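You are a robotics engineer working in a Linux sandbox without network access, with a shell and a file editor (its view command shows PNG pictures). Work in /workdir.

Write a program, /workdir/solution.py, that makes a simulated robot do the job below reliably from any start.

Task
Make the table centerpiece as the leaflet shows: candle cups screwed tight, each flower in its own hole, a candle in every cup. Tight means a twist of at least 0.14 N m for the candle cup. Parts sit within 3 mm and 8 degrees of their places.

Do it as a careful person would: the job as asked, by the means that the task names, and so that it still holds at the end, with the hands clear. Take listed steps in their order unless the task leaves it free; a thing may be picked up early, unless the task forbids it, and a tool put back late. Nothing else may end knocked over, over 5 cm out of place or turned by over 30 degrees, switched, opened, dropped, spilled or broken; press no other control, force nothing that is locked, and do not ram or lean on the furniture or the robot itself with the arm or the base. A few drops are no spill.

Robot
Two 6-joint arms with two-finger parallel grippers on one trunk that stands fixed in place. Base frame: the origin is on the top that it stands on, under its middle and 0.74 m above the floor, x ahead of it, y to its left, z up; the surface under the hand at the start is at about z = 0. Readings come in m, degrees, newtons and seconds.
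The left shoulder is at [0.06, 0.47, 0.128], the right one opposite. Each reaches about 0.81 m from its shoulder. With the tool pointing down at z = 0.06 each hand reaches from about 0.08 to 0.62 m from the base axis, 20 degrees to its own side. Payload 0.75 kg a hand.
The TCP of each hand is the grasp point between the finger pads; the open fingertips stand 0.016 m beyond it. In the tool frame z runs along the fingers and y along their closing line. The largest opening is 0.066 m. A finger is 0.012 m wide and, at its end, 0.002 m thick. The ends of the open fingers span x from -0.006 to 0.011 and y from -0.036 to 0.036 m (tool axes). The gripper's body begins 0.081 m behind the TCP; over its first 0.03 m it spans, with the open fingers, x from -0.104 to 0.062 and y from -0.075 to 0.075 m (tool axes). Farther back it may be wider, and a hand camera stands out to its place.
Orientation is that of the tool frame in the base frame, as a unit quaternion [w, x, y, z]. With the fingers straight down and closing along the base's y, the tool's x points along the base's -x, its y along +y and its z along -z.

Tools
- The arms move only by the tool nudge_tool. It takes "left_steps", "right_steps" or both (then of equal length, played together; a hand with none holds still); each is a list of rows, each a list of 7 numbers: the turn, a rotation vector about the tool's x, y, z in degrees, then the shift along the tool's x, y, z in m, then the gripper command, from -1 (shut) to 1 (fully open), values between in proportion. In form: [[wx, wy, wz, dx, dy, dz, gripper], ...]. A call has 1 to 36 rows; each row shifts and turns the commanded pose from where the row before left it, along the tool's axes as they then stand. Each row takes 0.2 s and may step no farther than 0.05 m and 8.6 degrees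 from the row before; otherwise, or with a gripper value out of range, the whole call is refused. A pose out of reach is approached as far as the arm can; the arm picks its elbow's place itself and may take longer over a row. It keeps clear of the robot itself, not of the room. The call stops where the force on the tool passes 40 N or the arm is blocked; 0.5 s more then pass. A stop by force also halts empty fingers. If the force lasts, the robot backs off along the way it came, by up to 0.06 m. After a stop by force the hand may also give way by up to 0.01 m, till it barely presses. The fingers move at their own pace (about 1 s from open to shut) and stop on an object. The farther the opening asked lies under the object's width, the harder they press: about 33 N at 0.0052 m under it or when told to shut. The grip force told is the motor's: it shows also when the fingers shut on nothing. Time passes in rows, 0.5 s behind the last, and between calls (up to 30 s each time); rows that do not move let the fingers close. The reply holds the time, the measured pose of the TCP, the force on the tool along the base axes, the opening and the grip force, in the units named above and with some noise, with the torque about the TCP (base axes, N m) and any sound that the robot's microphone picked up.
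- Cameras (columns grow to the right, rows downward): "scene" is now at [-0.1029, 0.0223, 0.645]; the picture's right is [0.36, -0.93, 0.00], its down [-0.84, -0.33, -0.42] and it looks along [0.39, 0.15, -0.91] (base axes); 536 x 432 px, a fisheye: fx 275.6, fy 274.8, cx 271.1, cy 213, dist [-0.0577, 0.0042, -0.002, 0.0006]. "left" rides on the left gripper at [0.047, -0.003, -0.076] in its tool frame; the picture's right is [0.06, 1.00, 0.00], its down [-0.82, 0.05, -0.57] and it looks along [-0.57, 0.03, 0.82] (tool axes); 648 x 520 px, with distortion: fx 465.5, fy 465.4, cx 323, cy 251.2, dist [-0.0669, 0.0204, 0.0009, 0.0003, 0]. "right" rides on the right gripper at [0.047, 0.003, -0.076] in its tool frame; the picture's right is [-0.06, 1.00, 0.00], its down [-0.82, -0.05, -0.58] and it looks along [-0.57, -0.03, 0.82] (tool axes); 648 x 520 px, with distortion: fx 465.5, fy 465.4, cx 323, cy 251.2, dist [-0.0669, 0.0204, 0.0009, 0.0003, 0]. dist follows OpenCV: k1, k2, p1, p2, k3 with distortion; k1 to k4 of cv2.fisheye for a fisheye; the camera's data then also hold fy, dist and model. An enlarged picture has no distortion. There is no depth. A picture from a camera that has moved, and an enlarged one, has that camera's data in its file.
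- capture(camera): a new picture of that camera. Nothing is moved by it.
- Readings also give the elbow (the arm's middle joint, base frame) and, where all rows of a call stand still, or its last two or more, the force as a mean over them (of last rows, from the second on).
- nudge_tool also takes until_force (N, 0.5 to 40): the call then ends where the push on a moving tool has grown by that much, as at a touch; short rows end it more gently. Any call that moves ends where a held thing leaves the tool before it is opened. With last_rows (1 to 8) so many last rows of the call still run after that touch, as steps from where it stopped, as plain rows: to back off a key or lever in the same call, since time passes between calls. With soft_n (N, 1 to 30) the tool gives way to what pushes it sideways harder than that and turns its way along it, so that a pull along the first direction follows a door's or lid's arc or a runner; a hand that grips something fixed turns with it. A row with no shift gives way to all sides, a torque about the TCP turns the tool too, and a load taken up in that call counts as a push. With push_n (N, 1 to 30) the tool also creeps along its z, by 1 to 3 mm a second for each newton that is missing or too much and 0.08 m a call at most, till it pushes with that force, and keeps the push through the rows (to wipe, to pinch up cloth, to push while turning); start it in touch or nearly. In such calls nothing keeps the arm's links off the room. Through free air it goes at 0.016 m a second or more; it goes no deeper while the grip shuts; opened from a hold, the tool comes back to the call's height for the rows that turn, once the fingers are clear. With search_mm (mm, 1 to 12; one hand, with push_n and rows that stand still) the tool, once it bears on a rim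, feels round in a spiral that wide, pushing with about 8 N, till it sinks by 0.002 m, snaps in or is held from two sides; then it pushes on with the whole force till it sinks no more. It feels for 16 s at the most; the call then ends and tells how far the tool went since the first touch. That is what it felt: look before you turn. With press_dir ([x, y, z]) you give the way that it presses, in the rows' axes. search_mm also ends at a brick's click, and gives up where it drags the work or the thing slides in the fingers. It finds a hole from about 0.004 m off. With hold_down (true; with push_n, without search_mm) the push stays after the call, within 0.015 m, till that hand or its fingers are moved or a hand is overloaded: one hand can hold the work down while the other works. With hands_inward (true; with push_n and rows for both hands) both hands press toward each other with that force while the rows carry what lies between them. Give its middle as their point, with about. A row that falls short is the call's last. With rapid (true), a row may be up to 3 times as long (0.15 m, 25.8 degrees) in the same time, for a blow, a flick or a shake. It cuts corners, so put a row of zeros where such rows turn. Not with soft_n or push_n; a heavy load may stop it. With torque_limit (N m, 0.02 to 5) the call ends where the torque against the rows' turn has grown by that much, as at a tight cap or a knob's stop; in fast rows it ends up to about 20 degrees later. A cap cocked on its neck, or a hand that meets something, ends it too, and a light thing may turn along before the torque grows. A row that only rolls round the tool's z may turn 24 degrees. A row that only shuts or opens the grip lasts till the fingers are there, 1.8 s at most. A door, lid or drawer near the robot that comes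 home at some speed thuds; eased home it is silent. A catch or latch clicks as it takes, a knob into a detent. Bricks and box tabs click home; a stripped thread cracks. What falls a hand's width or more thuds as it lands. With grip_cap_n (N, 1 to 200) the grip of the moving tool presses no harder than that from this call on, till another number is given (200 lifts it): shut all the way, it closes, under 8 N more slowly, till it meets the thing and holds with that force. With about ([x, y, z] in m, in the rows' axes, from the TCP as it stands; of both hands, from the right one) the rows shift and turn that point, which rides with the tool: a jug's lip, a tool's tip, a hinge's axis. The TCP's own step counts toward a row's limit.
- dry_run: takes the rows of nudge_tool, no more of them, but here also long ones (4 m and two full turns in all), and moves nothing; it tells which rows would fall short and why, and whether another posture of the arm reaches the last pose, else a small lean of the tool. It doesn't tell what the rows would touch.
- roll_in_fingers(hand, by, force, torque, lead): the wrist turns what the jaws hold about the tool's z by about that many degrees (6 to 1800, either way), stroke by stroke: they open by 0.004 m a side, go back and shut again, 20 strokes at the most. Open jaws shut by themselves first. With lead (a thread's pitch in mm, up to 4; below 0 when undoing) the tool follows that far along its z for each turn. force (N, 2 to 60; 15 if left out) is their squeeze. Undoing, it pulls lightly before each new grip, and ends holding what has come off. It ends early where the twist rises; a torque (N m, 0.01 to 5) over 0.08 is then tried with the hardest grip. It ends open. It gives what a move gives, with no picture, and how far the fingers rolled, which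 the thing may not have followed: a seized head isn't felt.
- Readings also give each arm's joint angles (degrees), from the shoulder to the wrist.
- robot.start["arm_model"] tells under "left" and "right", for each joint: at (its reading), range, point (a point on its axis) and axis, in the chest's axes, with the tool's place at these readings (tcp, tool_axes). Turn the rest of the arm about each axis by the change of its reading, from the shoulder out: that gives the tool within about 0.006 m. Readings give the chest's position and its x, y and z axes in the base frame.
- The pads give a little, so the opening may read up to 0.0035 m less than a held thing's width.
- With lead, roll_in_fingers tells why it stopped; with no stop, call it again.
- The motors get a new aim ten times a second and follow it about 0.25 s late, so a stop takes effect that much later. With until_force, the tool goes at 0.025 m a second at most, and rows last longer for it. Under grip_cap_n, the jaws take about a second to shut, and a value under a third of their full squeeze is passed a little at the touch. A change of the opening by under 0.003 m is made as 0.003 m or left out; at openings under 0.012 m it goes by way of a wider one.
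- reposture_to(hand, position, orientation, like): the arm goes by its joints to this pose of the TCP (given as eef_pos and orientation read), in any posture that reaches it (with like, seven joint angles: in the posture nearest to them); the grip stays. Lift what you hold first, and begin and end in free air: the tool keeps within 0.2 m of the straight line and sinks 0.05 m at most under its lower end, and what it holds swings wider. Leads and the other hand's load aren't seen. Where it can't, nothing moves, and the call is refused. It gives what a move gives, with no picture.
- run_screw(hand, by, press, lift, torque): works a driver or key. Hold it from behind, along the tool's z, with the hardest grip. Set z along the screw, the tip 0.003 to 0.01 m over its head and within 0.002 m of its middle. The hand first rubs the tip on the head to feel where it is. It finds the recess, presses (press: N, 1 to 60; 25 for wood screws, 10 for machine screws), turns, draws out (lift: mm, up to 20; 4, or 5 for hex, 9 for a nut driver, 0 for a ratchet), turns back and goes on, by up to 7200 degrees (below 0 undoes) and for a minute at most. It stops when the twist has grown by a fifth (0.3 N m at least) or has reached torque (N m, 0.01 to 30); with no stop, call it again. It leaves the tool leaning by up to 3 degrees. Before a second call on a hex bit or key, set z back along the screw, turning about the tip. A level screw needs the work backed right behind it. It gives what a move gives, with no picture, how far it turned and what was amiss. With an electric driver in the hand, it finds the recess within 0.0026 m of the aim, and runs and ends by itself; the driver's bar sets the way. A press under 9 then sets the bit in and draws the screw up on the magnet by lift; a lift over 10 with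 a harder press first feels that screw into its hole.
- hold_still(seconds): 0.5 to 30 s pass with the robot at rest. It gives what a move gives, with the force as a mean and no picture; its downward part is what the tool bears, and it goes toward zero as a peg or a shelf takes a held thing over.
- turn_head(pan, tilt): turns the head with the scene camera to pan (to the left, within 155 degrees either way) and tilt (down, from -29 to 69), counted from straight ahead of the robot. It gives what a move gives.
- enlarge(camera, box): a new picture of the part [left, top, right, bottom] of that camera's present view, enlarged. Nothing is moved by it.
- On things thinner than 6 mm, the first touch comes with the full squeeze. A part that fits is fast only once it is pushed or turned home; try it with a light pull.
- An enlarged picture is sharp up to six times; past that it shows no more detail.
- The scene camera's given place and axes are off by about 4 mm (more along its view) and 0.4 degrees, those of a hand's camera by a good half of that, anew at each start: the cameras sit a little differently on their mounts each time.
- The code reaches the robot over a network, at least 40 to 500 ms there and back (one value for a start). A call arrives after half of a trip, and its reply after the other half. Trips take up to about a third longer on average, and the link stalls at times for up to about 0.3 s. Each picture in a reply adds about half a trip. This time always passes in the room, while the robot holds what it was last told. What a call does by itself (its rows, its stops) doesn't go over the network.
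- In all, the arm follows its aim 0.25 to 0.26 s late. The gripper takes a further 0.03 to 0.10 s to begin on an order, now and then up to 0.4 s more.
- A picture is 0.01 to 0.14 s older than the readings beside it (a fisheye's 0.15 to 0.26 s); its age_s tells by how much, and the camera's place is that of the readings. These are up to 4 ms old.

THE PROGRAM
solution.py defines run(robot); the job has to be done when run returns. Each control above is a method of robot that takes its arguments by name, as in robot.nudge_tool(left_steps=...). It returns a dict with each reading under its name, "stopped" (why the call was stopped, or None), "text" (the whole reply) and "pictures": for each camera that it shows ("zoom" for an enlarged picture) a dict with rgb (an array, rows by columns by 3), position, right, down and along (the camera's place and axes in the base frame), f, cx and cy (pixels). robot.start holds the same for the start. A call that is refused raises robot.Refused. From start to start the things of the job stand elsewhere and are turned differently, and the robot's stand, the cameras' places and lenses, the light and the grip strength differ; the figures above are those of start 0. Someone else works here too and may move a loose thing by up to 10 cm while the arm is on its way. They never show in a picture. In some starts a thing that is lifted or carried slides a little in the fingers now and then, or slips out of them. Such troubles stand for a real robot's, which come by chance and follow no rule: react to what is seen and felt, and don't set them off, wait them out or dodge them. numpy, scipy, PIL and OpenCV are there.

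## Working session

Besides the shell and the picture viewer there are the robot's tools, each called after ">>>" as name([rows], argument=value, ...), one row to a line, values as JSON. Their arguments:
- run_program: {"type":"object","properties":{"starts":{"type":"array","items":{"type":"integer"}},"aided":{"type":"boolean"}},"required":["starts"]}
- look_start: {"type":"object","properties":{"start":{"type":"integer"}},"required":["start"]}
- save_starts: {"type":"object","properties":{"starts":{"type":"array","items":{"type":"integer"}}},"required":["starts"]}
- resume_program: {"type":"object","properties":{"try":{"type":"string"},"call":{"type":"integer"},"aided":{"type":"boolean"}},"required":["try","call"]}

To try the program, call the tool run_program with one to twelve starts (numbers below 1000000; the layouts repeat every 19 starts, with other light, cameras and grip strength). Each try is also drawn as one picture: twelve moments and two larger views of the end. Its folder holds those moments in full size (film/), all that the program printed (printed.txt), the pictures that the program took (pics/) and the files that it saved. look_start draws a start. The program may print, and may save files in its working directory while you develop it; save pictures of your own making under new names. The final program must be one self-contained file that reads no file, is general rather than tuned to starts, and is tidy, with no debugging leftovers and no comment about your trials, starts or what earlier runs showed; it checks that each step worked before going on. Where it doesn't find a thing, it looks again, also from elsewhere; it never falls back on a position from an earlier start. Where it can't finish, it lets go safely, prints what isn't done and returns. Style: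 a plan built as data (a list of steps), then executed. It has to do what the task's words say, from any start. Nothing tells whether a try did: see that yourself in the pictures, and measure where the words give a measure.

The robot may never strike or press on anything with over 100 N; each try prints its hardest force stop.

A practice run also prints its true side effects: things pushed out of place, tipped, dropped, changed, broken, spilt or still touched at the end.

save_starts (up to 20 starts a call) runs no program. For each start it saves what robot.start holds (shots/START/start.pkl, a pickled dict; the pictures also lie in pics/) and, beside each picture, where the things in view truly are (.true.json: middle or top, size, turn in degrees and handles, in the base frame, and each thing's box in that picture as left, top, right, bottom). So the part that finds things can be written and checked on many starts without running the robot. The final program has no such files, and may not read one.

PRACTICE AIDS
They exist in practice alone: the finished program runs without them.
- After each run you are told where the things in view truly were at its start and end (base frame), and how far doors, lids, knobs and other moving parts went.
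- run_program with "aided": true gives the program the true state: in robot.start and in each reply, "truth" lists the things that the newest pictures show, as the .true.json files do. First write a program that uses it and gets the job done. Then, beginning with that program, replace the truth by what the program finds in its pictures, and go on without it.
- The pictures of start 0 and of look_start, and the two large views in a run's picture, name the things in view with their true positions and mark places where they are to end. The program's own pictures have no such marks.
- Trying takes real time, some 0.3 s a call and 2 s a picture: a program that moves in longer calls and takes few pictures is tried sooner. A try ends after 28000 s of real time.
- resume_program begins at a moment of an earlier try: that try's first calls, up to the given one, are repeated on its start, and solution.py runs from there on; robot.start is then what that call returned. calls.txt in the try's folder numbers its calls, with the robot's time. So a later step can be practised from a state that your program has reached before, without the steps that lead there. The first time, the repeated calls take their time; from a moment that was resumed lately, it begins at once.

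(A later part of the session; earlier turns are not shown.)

```bash
cd /workdir && wc -l src/*.py dev/*.py && ls runs | tail -20
```

```text
    91 src/10_geometry.py
   170 src/20_arm.py
   115 src/30_picture.py
   144 src/40_planter.py
    88 src/45_things.py
   230 src/50_seeing.py
   275 src/60_motion.py
   183 src/70_survey.py
   164 src/80_handling.py
    75 src/85_fitting.py
    19 dev/cam0.py
    32 dev/exp1.py
    52 dev/exp2.py
    24 dev/exp3.py
    34 dev/exp4.py
    18 dev/exp5.py
    24 dev/exp6.py
    17 dev/exp7.py
    21 dev/exp8.py
    41 dev/exp9.py
    14 dev/fake.py
    14 dev/fits.py
    75 dev/harness.py
    71 dev/kin0.py
    58 dev/load.py
    15 dev/plot.py
    19 dev/recal.py
  1652 dev/sol.py
     9 dev/t1.py
    34 dev/t10.py
    11 dev/t11.py
    16 dev/t12.py
     6 dev/t13.py
    20 dev/t14.py
     5 dev/t15.py
     6 dev/t16.py
    49 dev/t2.py
    29 dev/t3.py
    36 dev/t4.py
    17 dev/t5.py
    21 dev/t6.py
    12 dev/t7.py
    10 dev/t8.py
    35 dev/t9.py
    35 dev/t9b.py
  4086 total
012_start2
013_start2
014_start2
015_start2
016_start1
016_start11
016_start13
016_start16
016_start18
016_start3
016_start6
016_start7
016_start8
017_start2
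017_start6
017_start8
018_start2
018_start7
019_start2
019_start7
```

```bash
cd /workdir && cat src/00*.py src/10_geometry.py src/20_arm.py src/30_picture.py 2>/dev/null
```

```text
"""Builds the table centerpiece with two arms.

The leaflet's steps are a list (PLAN) that is worked off in order. The robot first
calibrates both arms and all cameras on the planter. It then finds each part in its
pictures, picks it up, passes it from hand to hand until it is held the right way for
its seat, measures it in the fingers, fits it, and looks whether it sits.
"""
import copy
import itertools
from dataclasses import dataclass
from functools import cache, cached_property

import cv2
import numpy as np
from scipy.optimize import least_squares
from scipy.spatial.transform import Rotation

DEG = np.pi / 180
MM = 0.001
UP = np.array([0.0, 0.0, 1.0])


class Setback(Exception):
    """A step did not work out; it may be tried again after a new look."""


# ---------------------------------------------------------------- poses (4 x 4, also in stacks)

def turn(axis, angle):
    angle = np.asarray(angle, float)
    pose = np.zeros(angle.shape + (4, 4)) + np.eye(4)
    i, j = (axis + 1) % 3, (axis + 2) % 3
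    pose[..., i, i] = pose[..., j, j] = np.cos(angle)
    pose[..., j, i], pose[..., i, j] = np.sin(angle), -np.sin(angle)
    return pose


def shift(vector):
    vector = np.asarray(vector, float)
    pose = np.zeros(vector.shape[:-1] + (4, 4)) + np.eye(4)
    pose[..., :3, 3] = vector
    return pose


def invert(pose):
    back = np.zeros_like(pose) + np.eye(4)
    back[..., :3, :3] = np.swapaxes(pose[..., :3, :3], -1, -2)
    back[..., :3, 3] = -(back[..., :3, :3] @ pose[..., :3, 3:])[..., 0]
    return back


def carry(pose, points):
    """Points (one, or rows of them) from the pose's axes into the outer ones."""
    points = np.asarray(points, float)
    origin = pose[..., :3, 3] if points.ndim == 1 else pose[..., None, :3, 3]
    return points @ np.swapaxes(pose[..., :3, :3], -1, -2) + origin


def to_vector(pose):
    return np.concatenate([Rotation.from_matrix(pose[..., :3, :3]).as_rotvec(), pose[..., :3, 3]], -1)


def from_vector(vector):
    pose = shift(vector[..., 3:])
    pose[..., :3, :3] = Rotation.from_rotvec(vector[..., :3]).as_matrix()
    return pose


def length(vector):
    return np.linalg.norm(vector, axis=-1)


def unit(vector):
    return vector / (length(vector)[..., None] + 1e-12)


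def angle_between(a, b):
    return np.arccos(np.clip(np.sum(unit(a) * unit(b), -1), -1, 1))


def along(origin, axis):
    """A pose at the origin whose z runs along the axis."""
    axis = unit(np.asarray(axis, float))
    heading, lean = np.arctan2(axis[..., 1], axis[..., 0]), np.arccos(np.clip(axis[..., 2], -1, 1))
    return shift(origin) @ turn(2, heading) @ turn(1, lean) @ turn(2, -heading)


def mesh(*values):
    """All combinations of the values, as one flat array for each."""
    return [grid.ravel() for grid in np.meshgrid(*values, indexing="ij")]


# ---------------------------------------------------------------- the arms

FULL_OPENING = 0.066
FINGER_BALLS = MM * np.array(  # x, z and radius; they touch the finger's inner face
    [(x, z, radius) for z, radius, xs in [
        (14.3, 1.7, (-2, 2.5, 7)), (8, 2.7, (-4, 2, 8)), (0, 4.3, (-6, 1.5, 9)), (-10, 6.3, (-8, 10)),
        (-22, 8.8, (-11, 11)), (-36, 11.6, (-14, 13)), (-50, 14.5, (-17, 14)), (-66, 16, (-8, 8))] for x in xs])
PALM_BALLS = MM * np.array(  # x, y, z and radius: rail, camera, motor, bracket, wrist
    [(-6, y, -91, 25) for y in (-62, -37, -12, 12, 37, 62)]
    + [(50, 0, -85, 17), (30, 0, -88, 14), (-12, 0, -120, 32), (-58, 0, -122, 27), (-92, 0, -118, 35),
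       (0, 0, -155, 40), (0, 0, -200, 42)])
HAND_BALLS = 2 * len(FINGER_BALLS) + len(PALM_BALLS)
ARM_DOUBT = np.array(  # how far the joint readings, the camera's mount and the arm's base may be off
    [1.8 * DEG] * 6 + [0.25 * DEG] * 3 + [1.5 * MM] * 3 + [0.35 * DEG] * 3 + [2.5 * MM] * 3)
USUAL_LAG = DEG * np.array([  # command minus reading by joint: plain, by direction, by reach, by both
    [0.0, -0.8, -0.5, 0.0, 0.0, 0.0], [0.15, 0.9, 0.5, 0.2, 0.25, 0.15],
    [0.0, -0.4, 0.0, 0.0, 0.0, 0.0], [0.0, 0.4, 0.0, 0.0, 0.0, 0.0]])
SURE_PLAY = np.array([0.45, 0.9, 0.8, 0.3, 0.6, 0.4])  # the share of that lag that a short step has to take up
SLIP = DEG * np.array([0.06, 0.12, 0.2, 0.1, 0.15, 0.1])  # how far a short step may go wrong


def hand_balls(opening):
    """Balls (x, y, z, radius in the tool's axes) that fill the hand."""
    x, z, radius = FINGER_BALLS.T
    fingers = [np.stack([x, side * (opening / 2 + radius), z, radius], 1) for side in (1, -1)]
    return np.concatenate(fingers + [PALM_BALLS])


def place_balls(pose, balls):
    centres = carry(pose, balls[:, :3])
    return np.concatenate([centres, np.broadcast_to(balls[:, 3:], centres.shape[:-1] + (1,))], -1)


class Arm:
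    """Kinematics, calibration and state of one arm. Joints q and poses are the true ones."""

    def __init__(self, side, start):
        model = start["arm_model"][side]
        used = [0, 1, 3, 4, 5, 6]
        shoulder, elbow, wrist = (np.array(model["point"][i]) for i in (1, 3, 5))
        axes, tcp = np.array(model["axis"]), np.array(model["tcp"])
        self.side, self.used = side, used
        self.signs = np.sign([axes[0, 2], 1, 1, axes[4] @ (wrist - elbow), 1, axes[6] @ (tcp - wrist)])
        self.shoulder = shoulder + [0, 0, start["chest position"][2]]
        self.upper, self.fore, self.hand = length(elbow - shoulder), length(wrist - elbow), length(tcp - wrist)
        self.crook = model["at"][3] * DEG - angle_between(elbow - shoulder, wrist - elbow)
        self.low, self.high = (np.array(model["range"])[used] * DEG + [8 * DEG, -8 * DEG]).T
        self.low[2], self.low[4] = self.crook + 16 * DEG, 14 * DEG
        self.set_errors(np.zeros(len(ARM_DOUBT)))
        self.read(start)
        self.lens = start["pictures"][side]
        self.mount = invert(self.told) @ camera_pose(self.lens)
        self.aim, self.aim_known = self.told, False
        self.lag_sums = [np.eye(4) * np.ones((6, 1, 1)), USUAL_LAG.T.copy()]
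        self.grip = 1.0
        self.held = self.hold = None

    def read(self, reply):
        w, x, y, z = reply[self.side + "_orientation"]
        self.told = shift(reply[self.side + "_eef_pos"])
        self.told[:3, :3] = Rotation.from_quat([x, y, z, w]).as_matrix()
        self.told_q = np.array(reply[self.side + "_joint angles"])[self.used] * self.signs * DEG
        self.opening = reply[self.side + "_gripper_width"]
        self.force = np.array(reply.get(self.side + "_mean force", reply[self.side + "_force"]))
        self.torque = np.array(reply[self.side + "_ft_torque"])

    def set_errors(self, errors):
        self.errors, self.offset = errors, errors[:6]
        self.mount_error, self.base = from_vector(errors[6:12]), shift(self.shoulder) @ from_vector(errors[12:])
        self.told_to_true = self.base @ shift(-self.shoulder)

    def corrected(self, told, told_q):
        return self.told_to_true @ told @ invert(self.tool(told_q)) @ self.tool(told_q + self.offset)

    @property
    def pose(self):
        return self.corrected(self.told, self.told_q)

    @property
    def q(self):
        return self.joints_at(self.pose, self.told_q + self.offset)

    @property
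    def eye(self):
        """The hand camera in the tool's axes."""
        return self.mount @ self.mount_error

    def links(self, q):
        upper = self.base @ turn(2, q[..., 0]) @ turn(1, q[..., 1] + self.crook)
        fore = upper @ shift(UP * self.upper) @ turn(1, q[..., 2] - self.crook)
        wrist = fore @ shift(UP * self.fore) @ turn(2, q[..., 3]) @ turn(1, q[..., 4]) @ turn(2, q[..., 5])
        return upper, fore, wrist @ shift(UP * self.hand)

    def tool(self, q):
        return self.links(q)[2]

    def solve(self, pose):
        """Joints for tool poses (elbow up, wrist not flipped), and whether they are within range."""
        pose = invert(self.base) @ pose
        wrist = pose[..., :3, 3] - self.hand * pose[..., :3, 2]
        cosine = (length(wrist) ** 2 - self.upper ** 2 - self.fore ** 2) / (2 * self.upper * self.fore)
        bend = np.arccos(np.clip(cosine, -1, 1))
        swing = np.arctan2(wrist[..., 1], wrist[..., 0])
        lean = (np.arctan2(length(wrist[..., :2]), wrist[..., 2])
                - np.arctan2(self.fore * np.sin(bend), self.upper + self.fore * np.cos(bend)))
        rest = turn(1, -lean - bend) @ turn(2, -swing) @ pose
        q = np.stack([swing, lean - self.crook, bend + self.crook, np.arctan2(rest[..., 1, 2], rest[..., 0, 2]),
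                      np.arccos(np.clip(rest[..., 2, 2], -1, 1)), np.arctan2(rest[..., 2, 1], -rest[..., 2, 0])], -1)
        return q, self.allows(q)

    def allows(self, q):
        return ((q > self.low) & (q < self.high)).all(-1)

    def joints_at(self, pose, near):
        q = self.solve(pose)[0]
        q = near + (q - near + np.pi) % (2 * np.pi) - np.pi
        return q if np.abs(q - near).max() < 15 * DEG else near

    def strain(self, q):
        """0 in an easy posture, growing to about 1 for each joint at its limit."""
        room = np.minimum(q - self.low, self.high - q) / (DEG * np.array([15, 15, 20, 30, 15, 20]))
        return (np.clip(1 - room, 0, 1) ** 2).sum(-1)

    def balls(self, q, opening=None, load=None):
        """Balls that fill hand, load and links. Without an opening: the hand and its load as they are."""
        if opening is None:
            opening = self.opening
            load = None if self.held is None else place_balls(self.hold, self.held.shape.balls)
        hand = hand_balls(opening) if load is None else np.concatenate([hand_balls(opening), load])
        upper, fore, tool = self.links(q)
        fore_balls = np.array([(0, 0, z, 0.045) for z in np.linspace(0, self.fore - 0.05, 6)])
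        upper_balls = np.array([(0, 0, z, 0.045) for z in np.linspace(0.14, self.upper - 0.055, 3)])
        return np.concatenate([place_balls(tool, hand), place_balls(fore, fore_balls),
                               place_balls(upper, upper_balls)], -2)

    def lag_terms(self, q, heading):
        reach = length(self.links(q)[1][..., :2, 2] * self.fore + self.links(q)[1][..., :2, 3] - self.shoulder[:2])
        reach = np.broadcast_to((reach[..., None] - 0.35) / 0.2, np.shape(heading))
        return np.stack([np.ones_like(reach), heading, reach, heading * reach], -1)

    def expected_lag(self, q, heading):
        """How far friction keeps each joint behind its command while it moves in that direction."""
        weights = np.linalg.solve(self.lag_sums[0], self.lag_sums[1][..., None])[..., 0]
        return (self.lag_terms(q, heading) * weights).sum(-1)

    def lag(self):
        aimed, reached = (self.joints_at(self.told_to_true @ pose, self.told_q) for pose in (self.aim, self.told))
        return aimed - reached

    def learn_lag(self, heading, moved):
        terms = self.lag_terms(self.q, heading) * moved[:, None]
        self.lag_sums[0] += terms[:, :, None] * terms[:, None, :]
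        self.lag_sums[1] += terms * self.lag()[:, None]

    def fine_step(self, point, weights, miss, tilt):
        """The joint step that best removes a small miss. Joints that stick and slip rest where they can."""
        q, lag = self.q, self.lag()
        tool, nudged = self.tool(q), self.tool(q + 1e-4 * np.eye(6))
        effect = np.concatenate([weights @ (carry(nudged, point) - carry(tool, point)).T,
                                 to_vector(nudged @ invert(tool))[:, :3].T / (2.2 * DEG)]) / 1e-4
        wanted = np.concatenate([weights @ miss, tilt / (2.2 * DEG)])
        moving = np.stack(mesh(*[(0, 1)] * 6), 1)
        parts = effect * moving[:, None, :]
        turned = np.swapaxes(parts, 1, 2)
        steps = np.linalg.solve(turned @ parts + np.eye(6) / (5 * DEG) ** 2, (turned @ wanted)[..., None])[..., 0]
        play = np.maximum(np.sign(steps) * (self.expected_lag(q, np.sign(steps) * SURE_PLAY) - lag), 0)
        doubt = (SLIP * moving + 0.15 * play) * length(effect.T)
        return steps[np.argmin(length(steps @ effect.T - wanted) ** 2 + 0.5 * length(doubt) ** 2)]


# ---------------------------------------------------------------- pictures

def camera_pose(data):
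    pose = shift(data["position"])
    pose[:3, :3] = Rotation.from_matrix(np.array([data["right"], data["down"], data["along"]]).T).as_matrix()
    return pose


def lens_box(lens, pose, points):
    """The box in a camera's raw view that holds the points."""
    local = carry(invert(pose), points)
    off_axis = np.minimum(np.arctan2(length(local[:, :2]), local[:, 2]), 1.2)
    radius = off_axis if lens["model"] == "fisheye" else np.tan(np.minimum(off_axis, 0.9))
    radius = radius * (1 + lens["dist"][0] * radius ** 2 + lens["dist"][1] * radius ** 4)
    pixels = [lens["cx"], lens["cy"]] + lens["f"] * radius[:, None] * unit(local[:, :2])
    size = np.array(lens["rgb"].shape[1::-1])
    first = np.clip(np.floor(pixels.min(0)), 0, size - 40)
    last = np.clip(np.ceil(pixels.max(0)), first + 40, size)
    return [int(value) for value in (*first, *last)]


class Picture:
    """An enlarged picture (free of distortion) with the true pose of its camera."""

    def __init__(self, data, pose):
        self.rgb, self.pose = np.ascontiguousarray(data["rgb"]), pose
        self.focus, self.centre = data["f"], np.array([data["cx"], data["cy"]])
        self.size = np.array(self.rgb.shape[1::-1])

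    @cached_property
    def colours(self):
        return colour_maps(self.rgb)

    @property
    def origin(self):
        return self.pose[:3, 3]

    def within(self, frame):
        """The same picture with its camera's pose told in the frame's axes."""
        other = copy.copy(self)
        other.pose = invert(frame) @ self.pose
        return other

    def project(self, points, pose=None):
        local = carry(invert(self.pose if pose is None else pose), points)
        return self.centre + self.focus * local[..., :2] / np.maximum(local[..., 2:], 1e-3)

    def shows(self, points, border=0):
        pixels = self.project(points)
        return ((pixels >= border) & (pixels <= self.size - 1 - border)).all(-1)

    def rays(self, pixels):
        flat = (np.asarray(pixels, float) - self.centre) / self.focus
        return unit(np.concatenate([flat, np.ones_like(flat[..., :1])], -1) @ self.pose[:3, :3].T)

    def at_height(self, pixels, height):
        rays = self.rays(pixels)
        return self.origin + rays * (height - self.origin[2]) / np.minimum(rays[..., 2:], -0.02)

    def scale(self, point):
        """Pixels for each metre at that point."""
        return self.focus / max((point - self.origin) @ self.pose[:3, 2], 0.02)

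    def sample(self, layer, pixels):
        pixels = np.asarray(pixels, np.float32)
        return cv2.remap(layer, pixels[..., 0], pixels[..., 1], cv2.INTER_LINEAR)

    def flatten(self, plane, half_size, step, pose=None):
        """The picture as it lies on a plane; columns run along the plane's x, rows along its y."""
        x, y = np.meshgrid(*[np.arange(-half, half + step / 2, step) for half in half_size])
        points = carry(plane, np.stack([x, y, 0 * x], -1))
        blur = 0.4 * step * self.scale(plane[:3, 3])
        source = cv2.GaussianBlur(self.rgb, (0, 0), min(blur, 3)) if blur > 0.6 else self.rgb
        return self.sample(source, self.project(points, pose))


def blobs(mask, least=1):
    """The connected parts of a mask, each as its pixels (column, row), largest first."""
    _, labels, stats, _ = cv2.connectedComponentsWithStats(mask.astype(np.uint8))
    found = []
    for label in np.argsort(-stats[:, 4]):
        left, top, width, height, area = stats[label]
        if label and area >= least:
            found.append(np.argwhere(labels[top:top + height, left:left + width] == label)[:, ::-1] + [left, top])
    return found


def morph(mask, operation, radius):
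    size = 2 * max(int(round(radius)), 1) + 1
    kernel = cv2.getStructuringElement(cv2.MORPH_ELLIPSE, (size, size))
    return cv2.morphologyEx(mask.astype(np.uint8), operation, kernel) > 0


def log_colour(rgb, blur=1.0):
    return np.log(cv2.GaussianBlur(rgb.astype(np.float32), (0, 0), blur) + 4)


def colour_maps(rgb):
    """For each colour: 1 where a pixel has it, -1 where it has another, 0 where the black robot hides the view."""
    red, green, blue = np.moveaxis(log_colour(rgb), -1, 0)
    warm, cool = red - green, blue - green
    rosy, glare = warm + 0.45 * cool, red - np.log(228)
    plain = np.hypot(warm, cool) < 0.3
    shade = green - (np.percentile(green[plain][::17], 70) if plain.sum() > 100 else 4.9)
    margins = {
        "pink": [warm - 0.27, cool + 0.22, warm - cool - 0.05],
        "purple": [cool - 0.17, cool - warm, rosy - 0.12],
        "green": [-0.19 - rosy, -0.2 - cool, 0.04 - warm, -glare],
        "amber": [np.maximum(np.min([-0.4 - cool, warm - 0.06, np.maximum(0.03 - rosy, -0.85 - cool)], 0),
                             np.min([glare, -0.25 - cool, -0.05 - rosy], 0))],
        "wood": [warm - 0.15, -0.18 - cool, rosy - 0.02, cool + 0.85],
        "wax": [0.35 * shade + 0.5 * (warm - cool) - 0.15, 0.2 - warm, cool + 0.42, rosy + 0.15, 0.4 * shade + 0.12]}
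    lit = ~(plain & (shade < -0.75))
    return {colour: np.clip(np.min(terms, 0) / 0.05, -1, 1) * lit for colour, terms in margins.items()}
```

```bash
cd /workdir && cat src/40_planter.py src/45_things.py
```

```text
# ---------------------------------------------------------------- the planter

MOSS_HEIGHT = 0.045
PLANTER_HALF = np.array([0.177, 0.085])
HOLES = np.array([(0.068 * column, 0.05 * row, 0) for row in (-1, 1) for column in range(-2, 3)])
STUDS = np.array([(0.102 * column, 0, 0) for column in (-1, 0, 1)])
MAP_HALF, MAP_STEP = np.array([0.2, 0.11]), 0.0005


def moss_mask(rgb):
    red, green, blue = np.moveaxis(log_colour(rgb), -1, 0)
    return (green - red > 0.0) & (green - blue > 0.3)


def moss_grain(rgb):
    shade = np.log(rgb[..., :2].astype(np.float32).mean(-1) + 4)
    return cv2.GaussianBlur(shade, (0, 0), 1.2) - cv2.GaussianBlur(shade, (0, 0), 10)


def map_points(pixels):
    flat = np.asarray(pixels, float) * MAP_STEP - MAP_HALF
    return np.concatenate([flat, 0 * flat[..., :1]], -1)


def rough_planter(picture):
    """The pose of the moss (up to a half turn) from a picture of the whole table, or None."""
    plane, half, step = shift([0.32, 0, MOSS_HEIGHT]), np.array([0.4, 0.55]), 0.002
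    moss = morph(morph(moss_mask(picture.flatten(plane, half, step)), cv2.MORPH_CLOSE, 1), cv2.MORPH_OPEN, 4)
    for pixels in blobs(moss, 0.02 / step ** 2):
        centre, sides, angle = cv2.minAreaRect(pixels.astype(np.float32))
        if np.abs(np.sort(sides)[::-1] * step - 2 * PLANTER_HALF + 0.015).max() < 0.03:
            angle += 90 * (sides[1] > sides[0])
            return plane @ shift([*(np.array(centre) * step - half), 0]) @ turn(2, angle * DEG)
    return None


def find_rings(picture, pose):
    """The brass rings of the holes near that pose: their places on the planter and in the picture."""
    colour = log_colour(picture.flatten(pose, MAP_HALF, MAP_STEP))
    colour -= np.median(colour[100:-100, 100:-100], (0, 1))
    other = morph((colour[..., 0] - colour[..., 1] > 0.16) | (colour[..., 1] < -0.8), cv2.MORPH_CLOSE, 3)
    pairs = []
    for pixels in blobs(other, 300):
        point = map_points(pixels.mean(0))
        hole = HOLES[np.argmin(length(HOLES - point))]
        if np.abs(np.ptp(pixels, axis=0) * MAP_STEP - 0.014).max() < 0.004 and length(hole - point) < 0.015:
            pairs.append((hole, picture.project(carry(pose, point))))
    return [np.array(column) for column in zip(*pairs)] if len(pairs) >= 8 else None


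def fit_camera(picture, points, pixels, pose, prior=None):
    """The camera pose near that one under which the points fall on the pixels."""
    def misses(vector):
        miss = (picture.project(points, pose @ from_vector(vector)) - pixels).ravel()
        return miss if prior is None else np.concatenate([miss / 0.3, vector / prior])
    return pose @ from_vector(least_squares(misses, np.zeros(6), loss="soft_l1", max_nfev=30).x)


class Planter:
    """The planter's pose (on the moss, the bow toward -y) and a map of the moss to find it by."""

    def __init__(self, picture, pose, rings):
        self.seen_from = fit_camera(picture, *rings, invert(pose) @ picture.pose)
        self.grain = moss_grain(picture.flatten(np.eye(4), MAP_HALF, MAP_STEP, self.seen_from))
        self.pose = pose

    def turn_round(self):
        self.pose = self.pose @ turn(2, np.pi)
        self.grain = np.ascontiguousarray(self.grain[::-1, ::-1])

    def matches(self, picture, camera, reach, half):
        flat = picture.flatten(np.eye(4), MAP_HALF, MAP_STEP, camera)
        grain, size = moss_grain(flat), 2 * half + 1
        pure = cv2.blur(moss_mask(flat).astype(np.float32), (size, size)) > 0.96
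        spots = np.argwhere(pure[70:-70:8, 60:-60:8]) * 8 + [70, 60]
        pairs = []
        for row, column in spots[::max(1, len(spots) // 160)]:
            top, left = max(row - half - reach, 0), max(column - half - reach, 0)
            fit = cv2.matchTemplate(self.grain[top:row + half + reach + 1, left:column + half + reach + 1],
                                    grain[row - half:row + half + 1, column - half:column + half + 1],
                                    cv2.TM_CCOEFF_NORMED)
            _, best, _, (i, j) = cv2.minMaxLoc(fit)
            if best > 0.62 and 0 < i < fit.shape[1] - 1 and 0 < j < fit.shape[0] - 1:
                before, after = np.array([fit[j, i - 1], fit[j - 1, i]]), np.array([fit[j, i + 1], fit[j + 1, i]])
                fine = 0.5 * (before - after) / np.minimum(before + after - 2 * best, -1e-6)
                pairs.append([(column, row), fine + (left + half + i, top + half + j)])
        return np.array(pairs, np.float32).reshape(-1, 2, 2)

    def locate(self, picture):
        """The camera's pose in the planter's axes and the moss points that tell it, or None."""
        camera = invert(self.pose) @ picture.pose
        for reach, half, slack in ((64, 20, 4.0), (10, 14, 1.5), (4, 14, 1.0)):
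            pairs = self.matches(picture, camera, reach, half)
            if len(pairs) < 12:
                return None
            agree = cv2.findHomography(pairs[:, 0].copy(), pairs[:, 1].copy(), cv2.RANSAC, slack)[1]
            pairs = pairs[agree.ravel() > 0] if agree is not None else pairs[:0]
            if len(pairs) < 12:
                return None
            points = map_points(pairs[:, 1])
            camera = fit_camera(picture, points, picture.project(map_points(pairs[:, 0]), camera), camera,
                                prior=np.array([3 * DEG] * 3 + [0.015] * 3))
        return camera, points

    def follow(self, picture):
        """Sets the pose to where the picture shows the moss; gives whether it does."""
        located = self.locate(picture)
        if located is None:
            return False
        camera, points = located
        seen = carry(invert(self.pose), picture.at_height(picture.project(points, camera), MOSS_HEIGHT))
        before, after = ((spots - spots.mean(0)) @ [1, 1j, 0] for spots in (points, seen))
        swing = np.angle(np.vdot(before, after) + 0.002)
        self.pose = self.pose @ shift(seen.mean(0)) @ turn(2, swing) @ shift(-points.mean(0))
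        return True

    def bare_wall(self, picture, side):
        """How much of the place for a bow on that long wall the picture shows bare, and how much red."""
        x, z = np.meshgrid(np.arange(-0.02, 0.021, 0.002), np.arange(-0.026, -0.013, 0.002))
        points = carry(self.pose, np.stack([x, 0 * x + side * (PLANTER_HALF[1] - 0.002), z], -1))
        if side * unit(picture.origin - points[0, 0]) @ self.pose[:3, 1] < 0.25 or not picture.shows(points).all():
            return 0, 0
        return [np.mean(picture.sample(picture.colours[colour], picture.project(points)) > 0) for colour in ("wax", "pink")]


def calibrate(arms, sightings, pose):
    """Sets the arms' errors from their sightings of the planter; gives its pose and the misses that remain."""
    def planter_at(vector):
        return pose @ shift([vector[0] * MM, vector[1] * MM, 0]) @ turn(2, vector[2] * DEG)

    def misses(vector):
        parts = []
        for arm, errors in zip(arms, vector[3:].reshape(len(arms), -1)):
            arm.set_errors(errors * ARM_DOUBT)
            told, told_q, camera, middle = (np.array(column) for column in zip(*sightings[arm.side]))
            eye = arm.corrected(told, told_q) @ arm.eye
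            miss = shift(-middle) @ invert(planter_at(vector)) @ eye @ invert(camera) @ shift(middle)
            parts.append((to_vector(miss) / ([0.05 * DEG] * 3 + [0.2 * MM] * 3)).ravel())
        return np.concatenate(parts + [vector[3:]])

    best = least_squares(misses, np.zeros(3 + len(arms) * len(ARM_DOUBT)), loss="soft_l1", f_scale=2.5, max_nfev=40).x
    return planter_at(best), misses(best)[:3 - len(best)]


# ---------------------------------------------------------------- the parts

LEVELS = MM * np.array([0, 8, 20, 32, 45])  # the table, a hole in a rack, another part, a rack, the moss


def hold_pose(station, angle, beyond):
    """A part in the tool's axes: gripped at that station, its lower end turned from the tool's z toward x."""
    return shift(UP * beyond) @ turn(1, angle + np.pi) @ shift(-UP * station)


@dataclass(eq=False)
class Grip:
    hold: np.ndarray
    width: float
    station: float
    angle: float


class Shape:
    """A part that is round about its axis. Its z runs from the end that goes into the seat to the top.

    pieces: convex profiles (z, radius) with their colour; balls: (z, radius, colour) that fill it;
    grips: (z, width, depth beyond the TCP, angles for hold_pose); leans: how it may lie, the usual way first. All in mm and degrees.
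    """

    def __init__(self, name, colour, middle, pieces, balls, grips, seating, leans, stations):
        self.name, self.colour, self.middle = name, colour, UP * middle * MM
        self.squeeze, self.seating = 12, seating
        spokes = turn(2, np.arange(0, 360, 10) * DEG)[:, :3, 0]
        self.pieces = [(shade, MM * np.concatenate([radius * spokes + z * UP for z, radius in profile]))
                       for shade, profile in pieces]
        self.points = np.concatenate([points for _, points in self.pieces])
        self.balls = MM * np.array([(0, 0, z, radius) for z, radius, _ in balls])
        self.ball_colours = np.array([shade for _, _, shade in balls])
        self.grips = [Grip(hold_pose(z * MM, angle * DEG, beyond * MM), width * MM, z * MM, angle)
                      for z, width, beyond, angles in grips for angle in angles]
        self.seating_grips = [grip for grip in self.grips if self.can_seat(grip.hold, 0)]
        lean, heading, station, level = mesh(leans, np.arange(0, 360, 8), stations, LEVELS)
        keep = (heading == 0) | (lean % 180 > 0)
        self.rests = (turn(2, heading * DEG) @ turn(1, lean * DEG) @ shift(-UP * MM * station[:, None]))[keep]
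        self.rest_levels, self.rest_is_odd = level[keep], lean[keep] != leans[0]
        self.rest_heights = self.rest_levels - carry(self.rests, self.points[::3])[..., 2].min(1)

    def can_seat(self, hold, slack):
        """Whether it is held high enough, and at an angle at which the hand camera sees its lower end."""
        lowest, least, most = self.seating
        return invert(hold)[2, 3] > lowest * MM and least - slack <= np.arctan2(-hold[0, 2], -hold[2, 2]) / DEG <= most + slack


def flower(name, colour, middle, width, lean, head):
    stem = [("green", [(0, 1.2), (4.5, 3), (24, 3)]), ("green", [(24, 6.5), (39, 6.5)])]
    balls = [(z, radius, "green") for z, radius in ((4, 3), (11, 3), (18, 3), (28, 6.5), (35, 6.5))]
    return Shape(name, colour, middle, stem + [(colour, head)], balls + [(middle, width / 2, colour)],
                 [(25, 13, 8, (-140, -115, -90, 90, 115, 140, 180)),
                  (middle + 3 * (lean < 90), width + 1, 3, (-110, -90, -70, -45, -20, 0, 20, 28, 45, 70, 90, 110))],
                 (45, 15, 30), (lean, 0, 15, 30, 45, 58, lean + 11, lean - 9, 115, 130, 150, 180), [middle])


ROSE = flower("rose", "pink", 55, 38, 71, [(39.5, 7), (43, 13), (50, 17.5), (62, 20), (66, 15)])
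HYDRANGEA = flower("hydrangea", "purple", 58, 39, 90, [(41, 8), (46, 15.5), (53, 19.5), (62, 19.5), (69, 15.5), (74, 7)])
MARIGOLD = flower("marigold", "amber", 54, 35, 90, [(42, 8), (46, 15), (52, 18.3), (57, 18.3), (62, 14.5), (66, 7)])
FLOWERS = (ROSE, HYDRANGEA, MARIGOLD)
CUP = Shape("candle cup", "amber", 21,
            [("amber", [(0, 14), (15, 14)]), ("amber", [(15, 21), (17, 21)]), ("amber", [(17, 15), (40, 15)])],
            [(10, 14, "amber"), (17, 19, "amber"), (31, 16, "amber")], [(31, 30, 8, (-30, -15, 0, 15, 30)), (29, 30, 5, (-110, -90, 90, 110)), (7, 26, 9, (-90, 90, 180))],
            (30, -32, 32), (0, 60, 105, 180), [18])
CANDLE = Shape("candle", "wax", 60, [("wax", [(0, 11), (115, 8.3)])],
               [(z, 11 - z / 43, "wax") for z in range(11, 120, 12)],
               [(100, 17.5, 2, (-90, -65, -45, -30, -15, 0, 10, 90)), (55, 19.5, 6, (-110, -90, -65, 65, 90, 110))],
               (85, -67, 12), (0, 90), range(15, 115, 8))
SHAPES = (CUP, *FLOWERS, CANDLE)


class Thing:
    """A part on the table, in a hand or in its seat."""

    def __init__(self, shape, pose, quality=1.0):
        self.shape, self.pose, self.quality = shape, pose, quality
        self.holder = self.seat = None

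    @property
    def middle(self):
        return carry(self.pose, self.shape.middle)

    def balls(self):
        return place_balls(self.pose, self.shape.balls)
```

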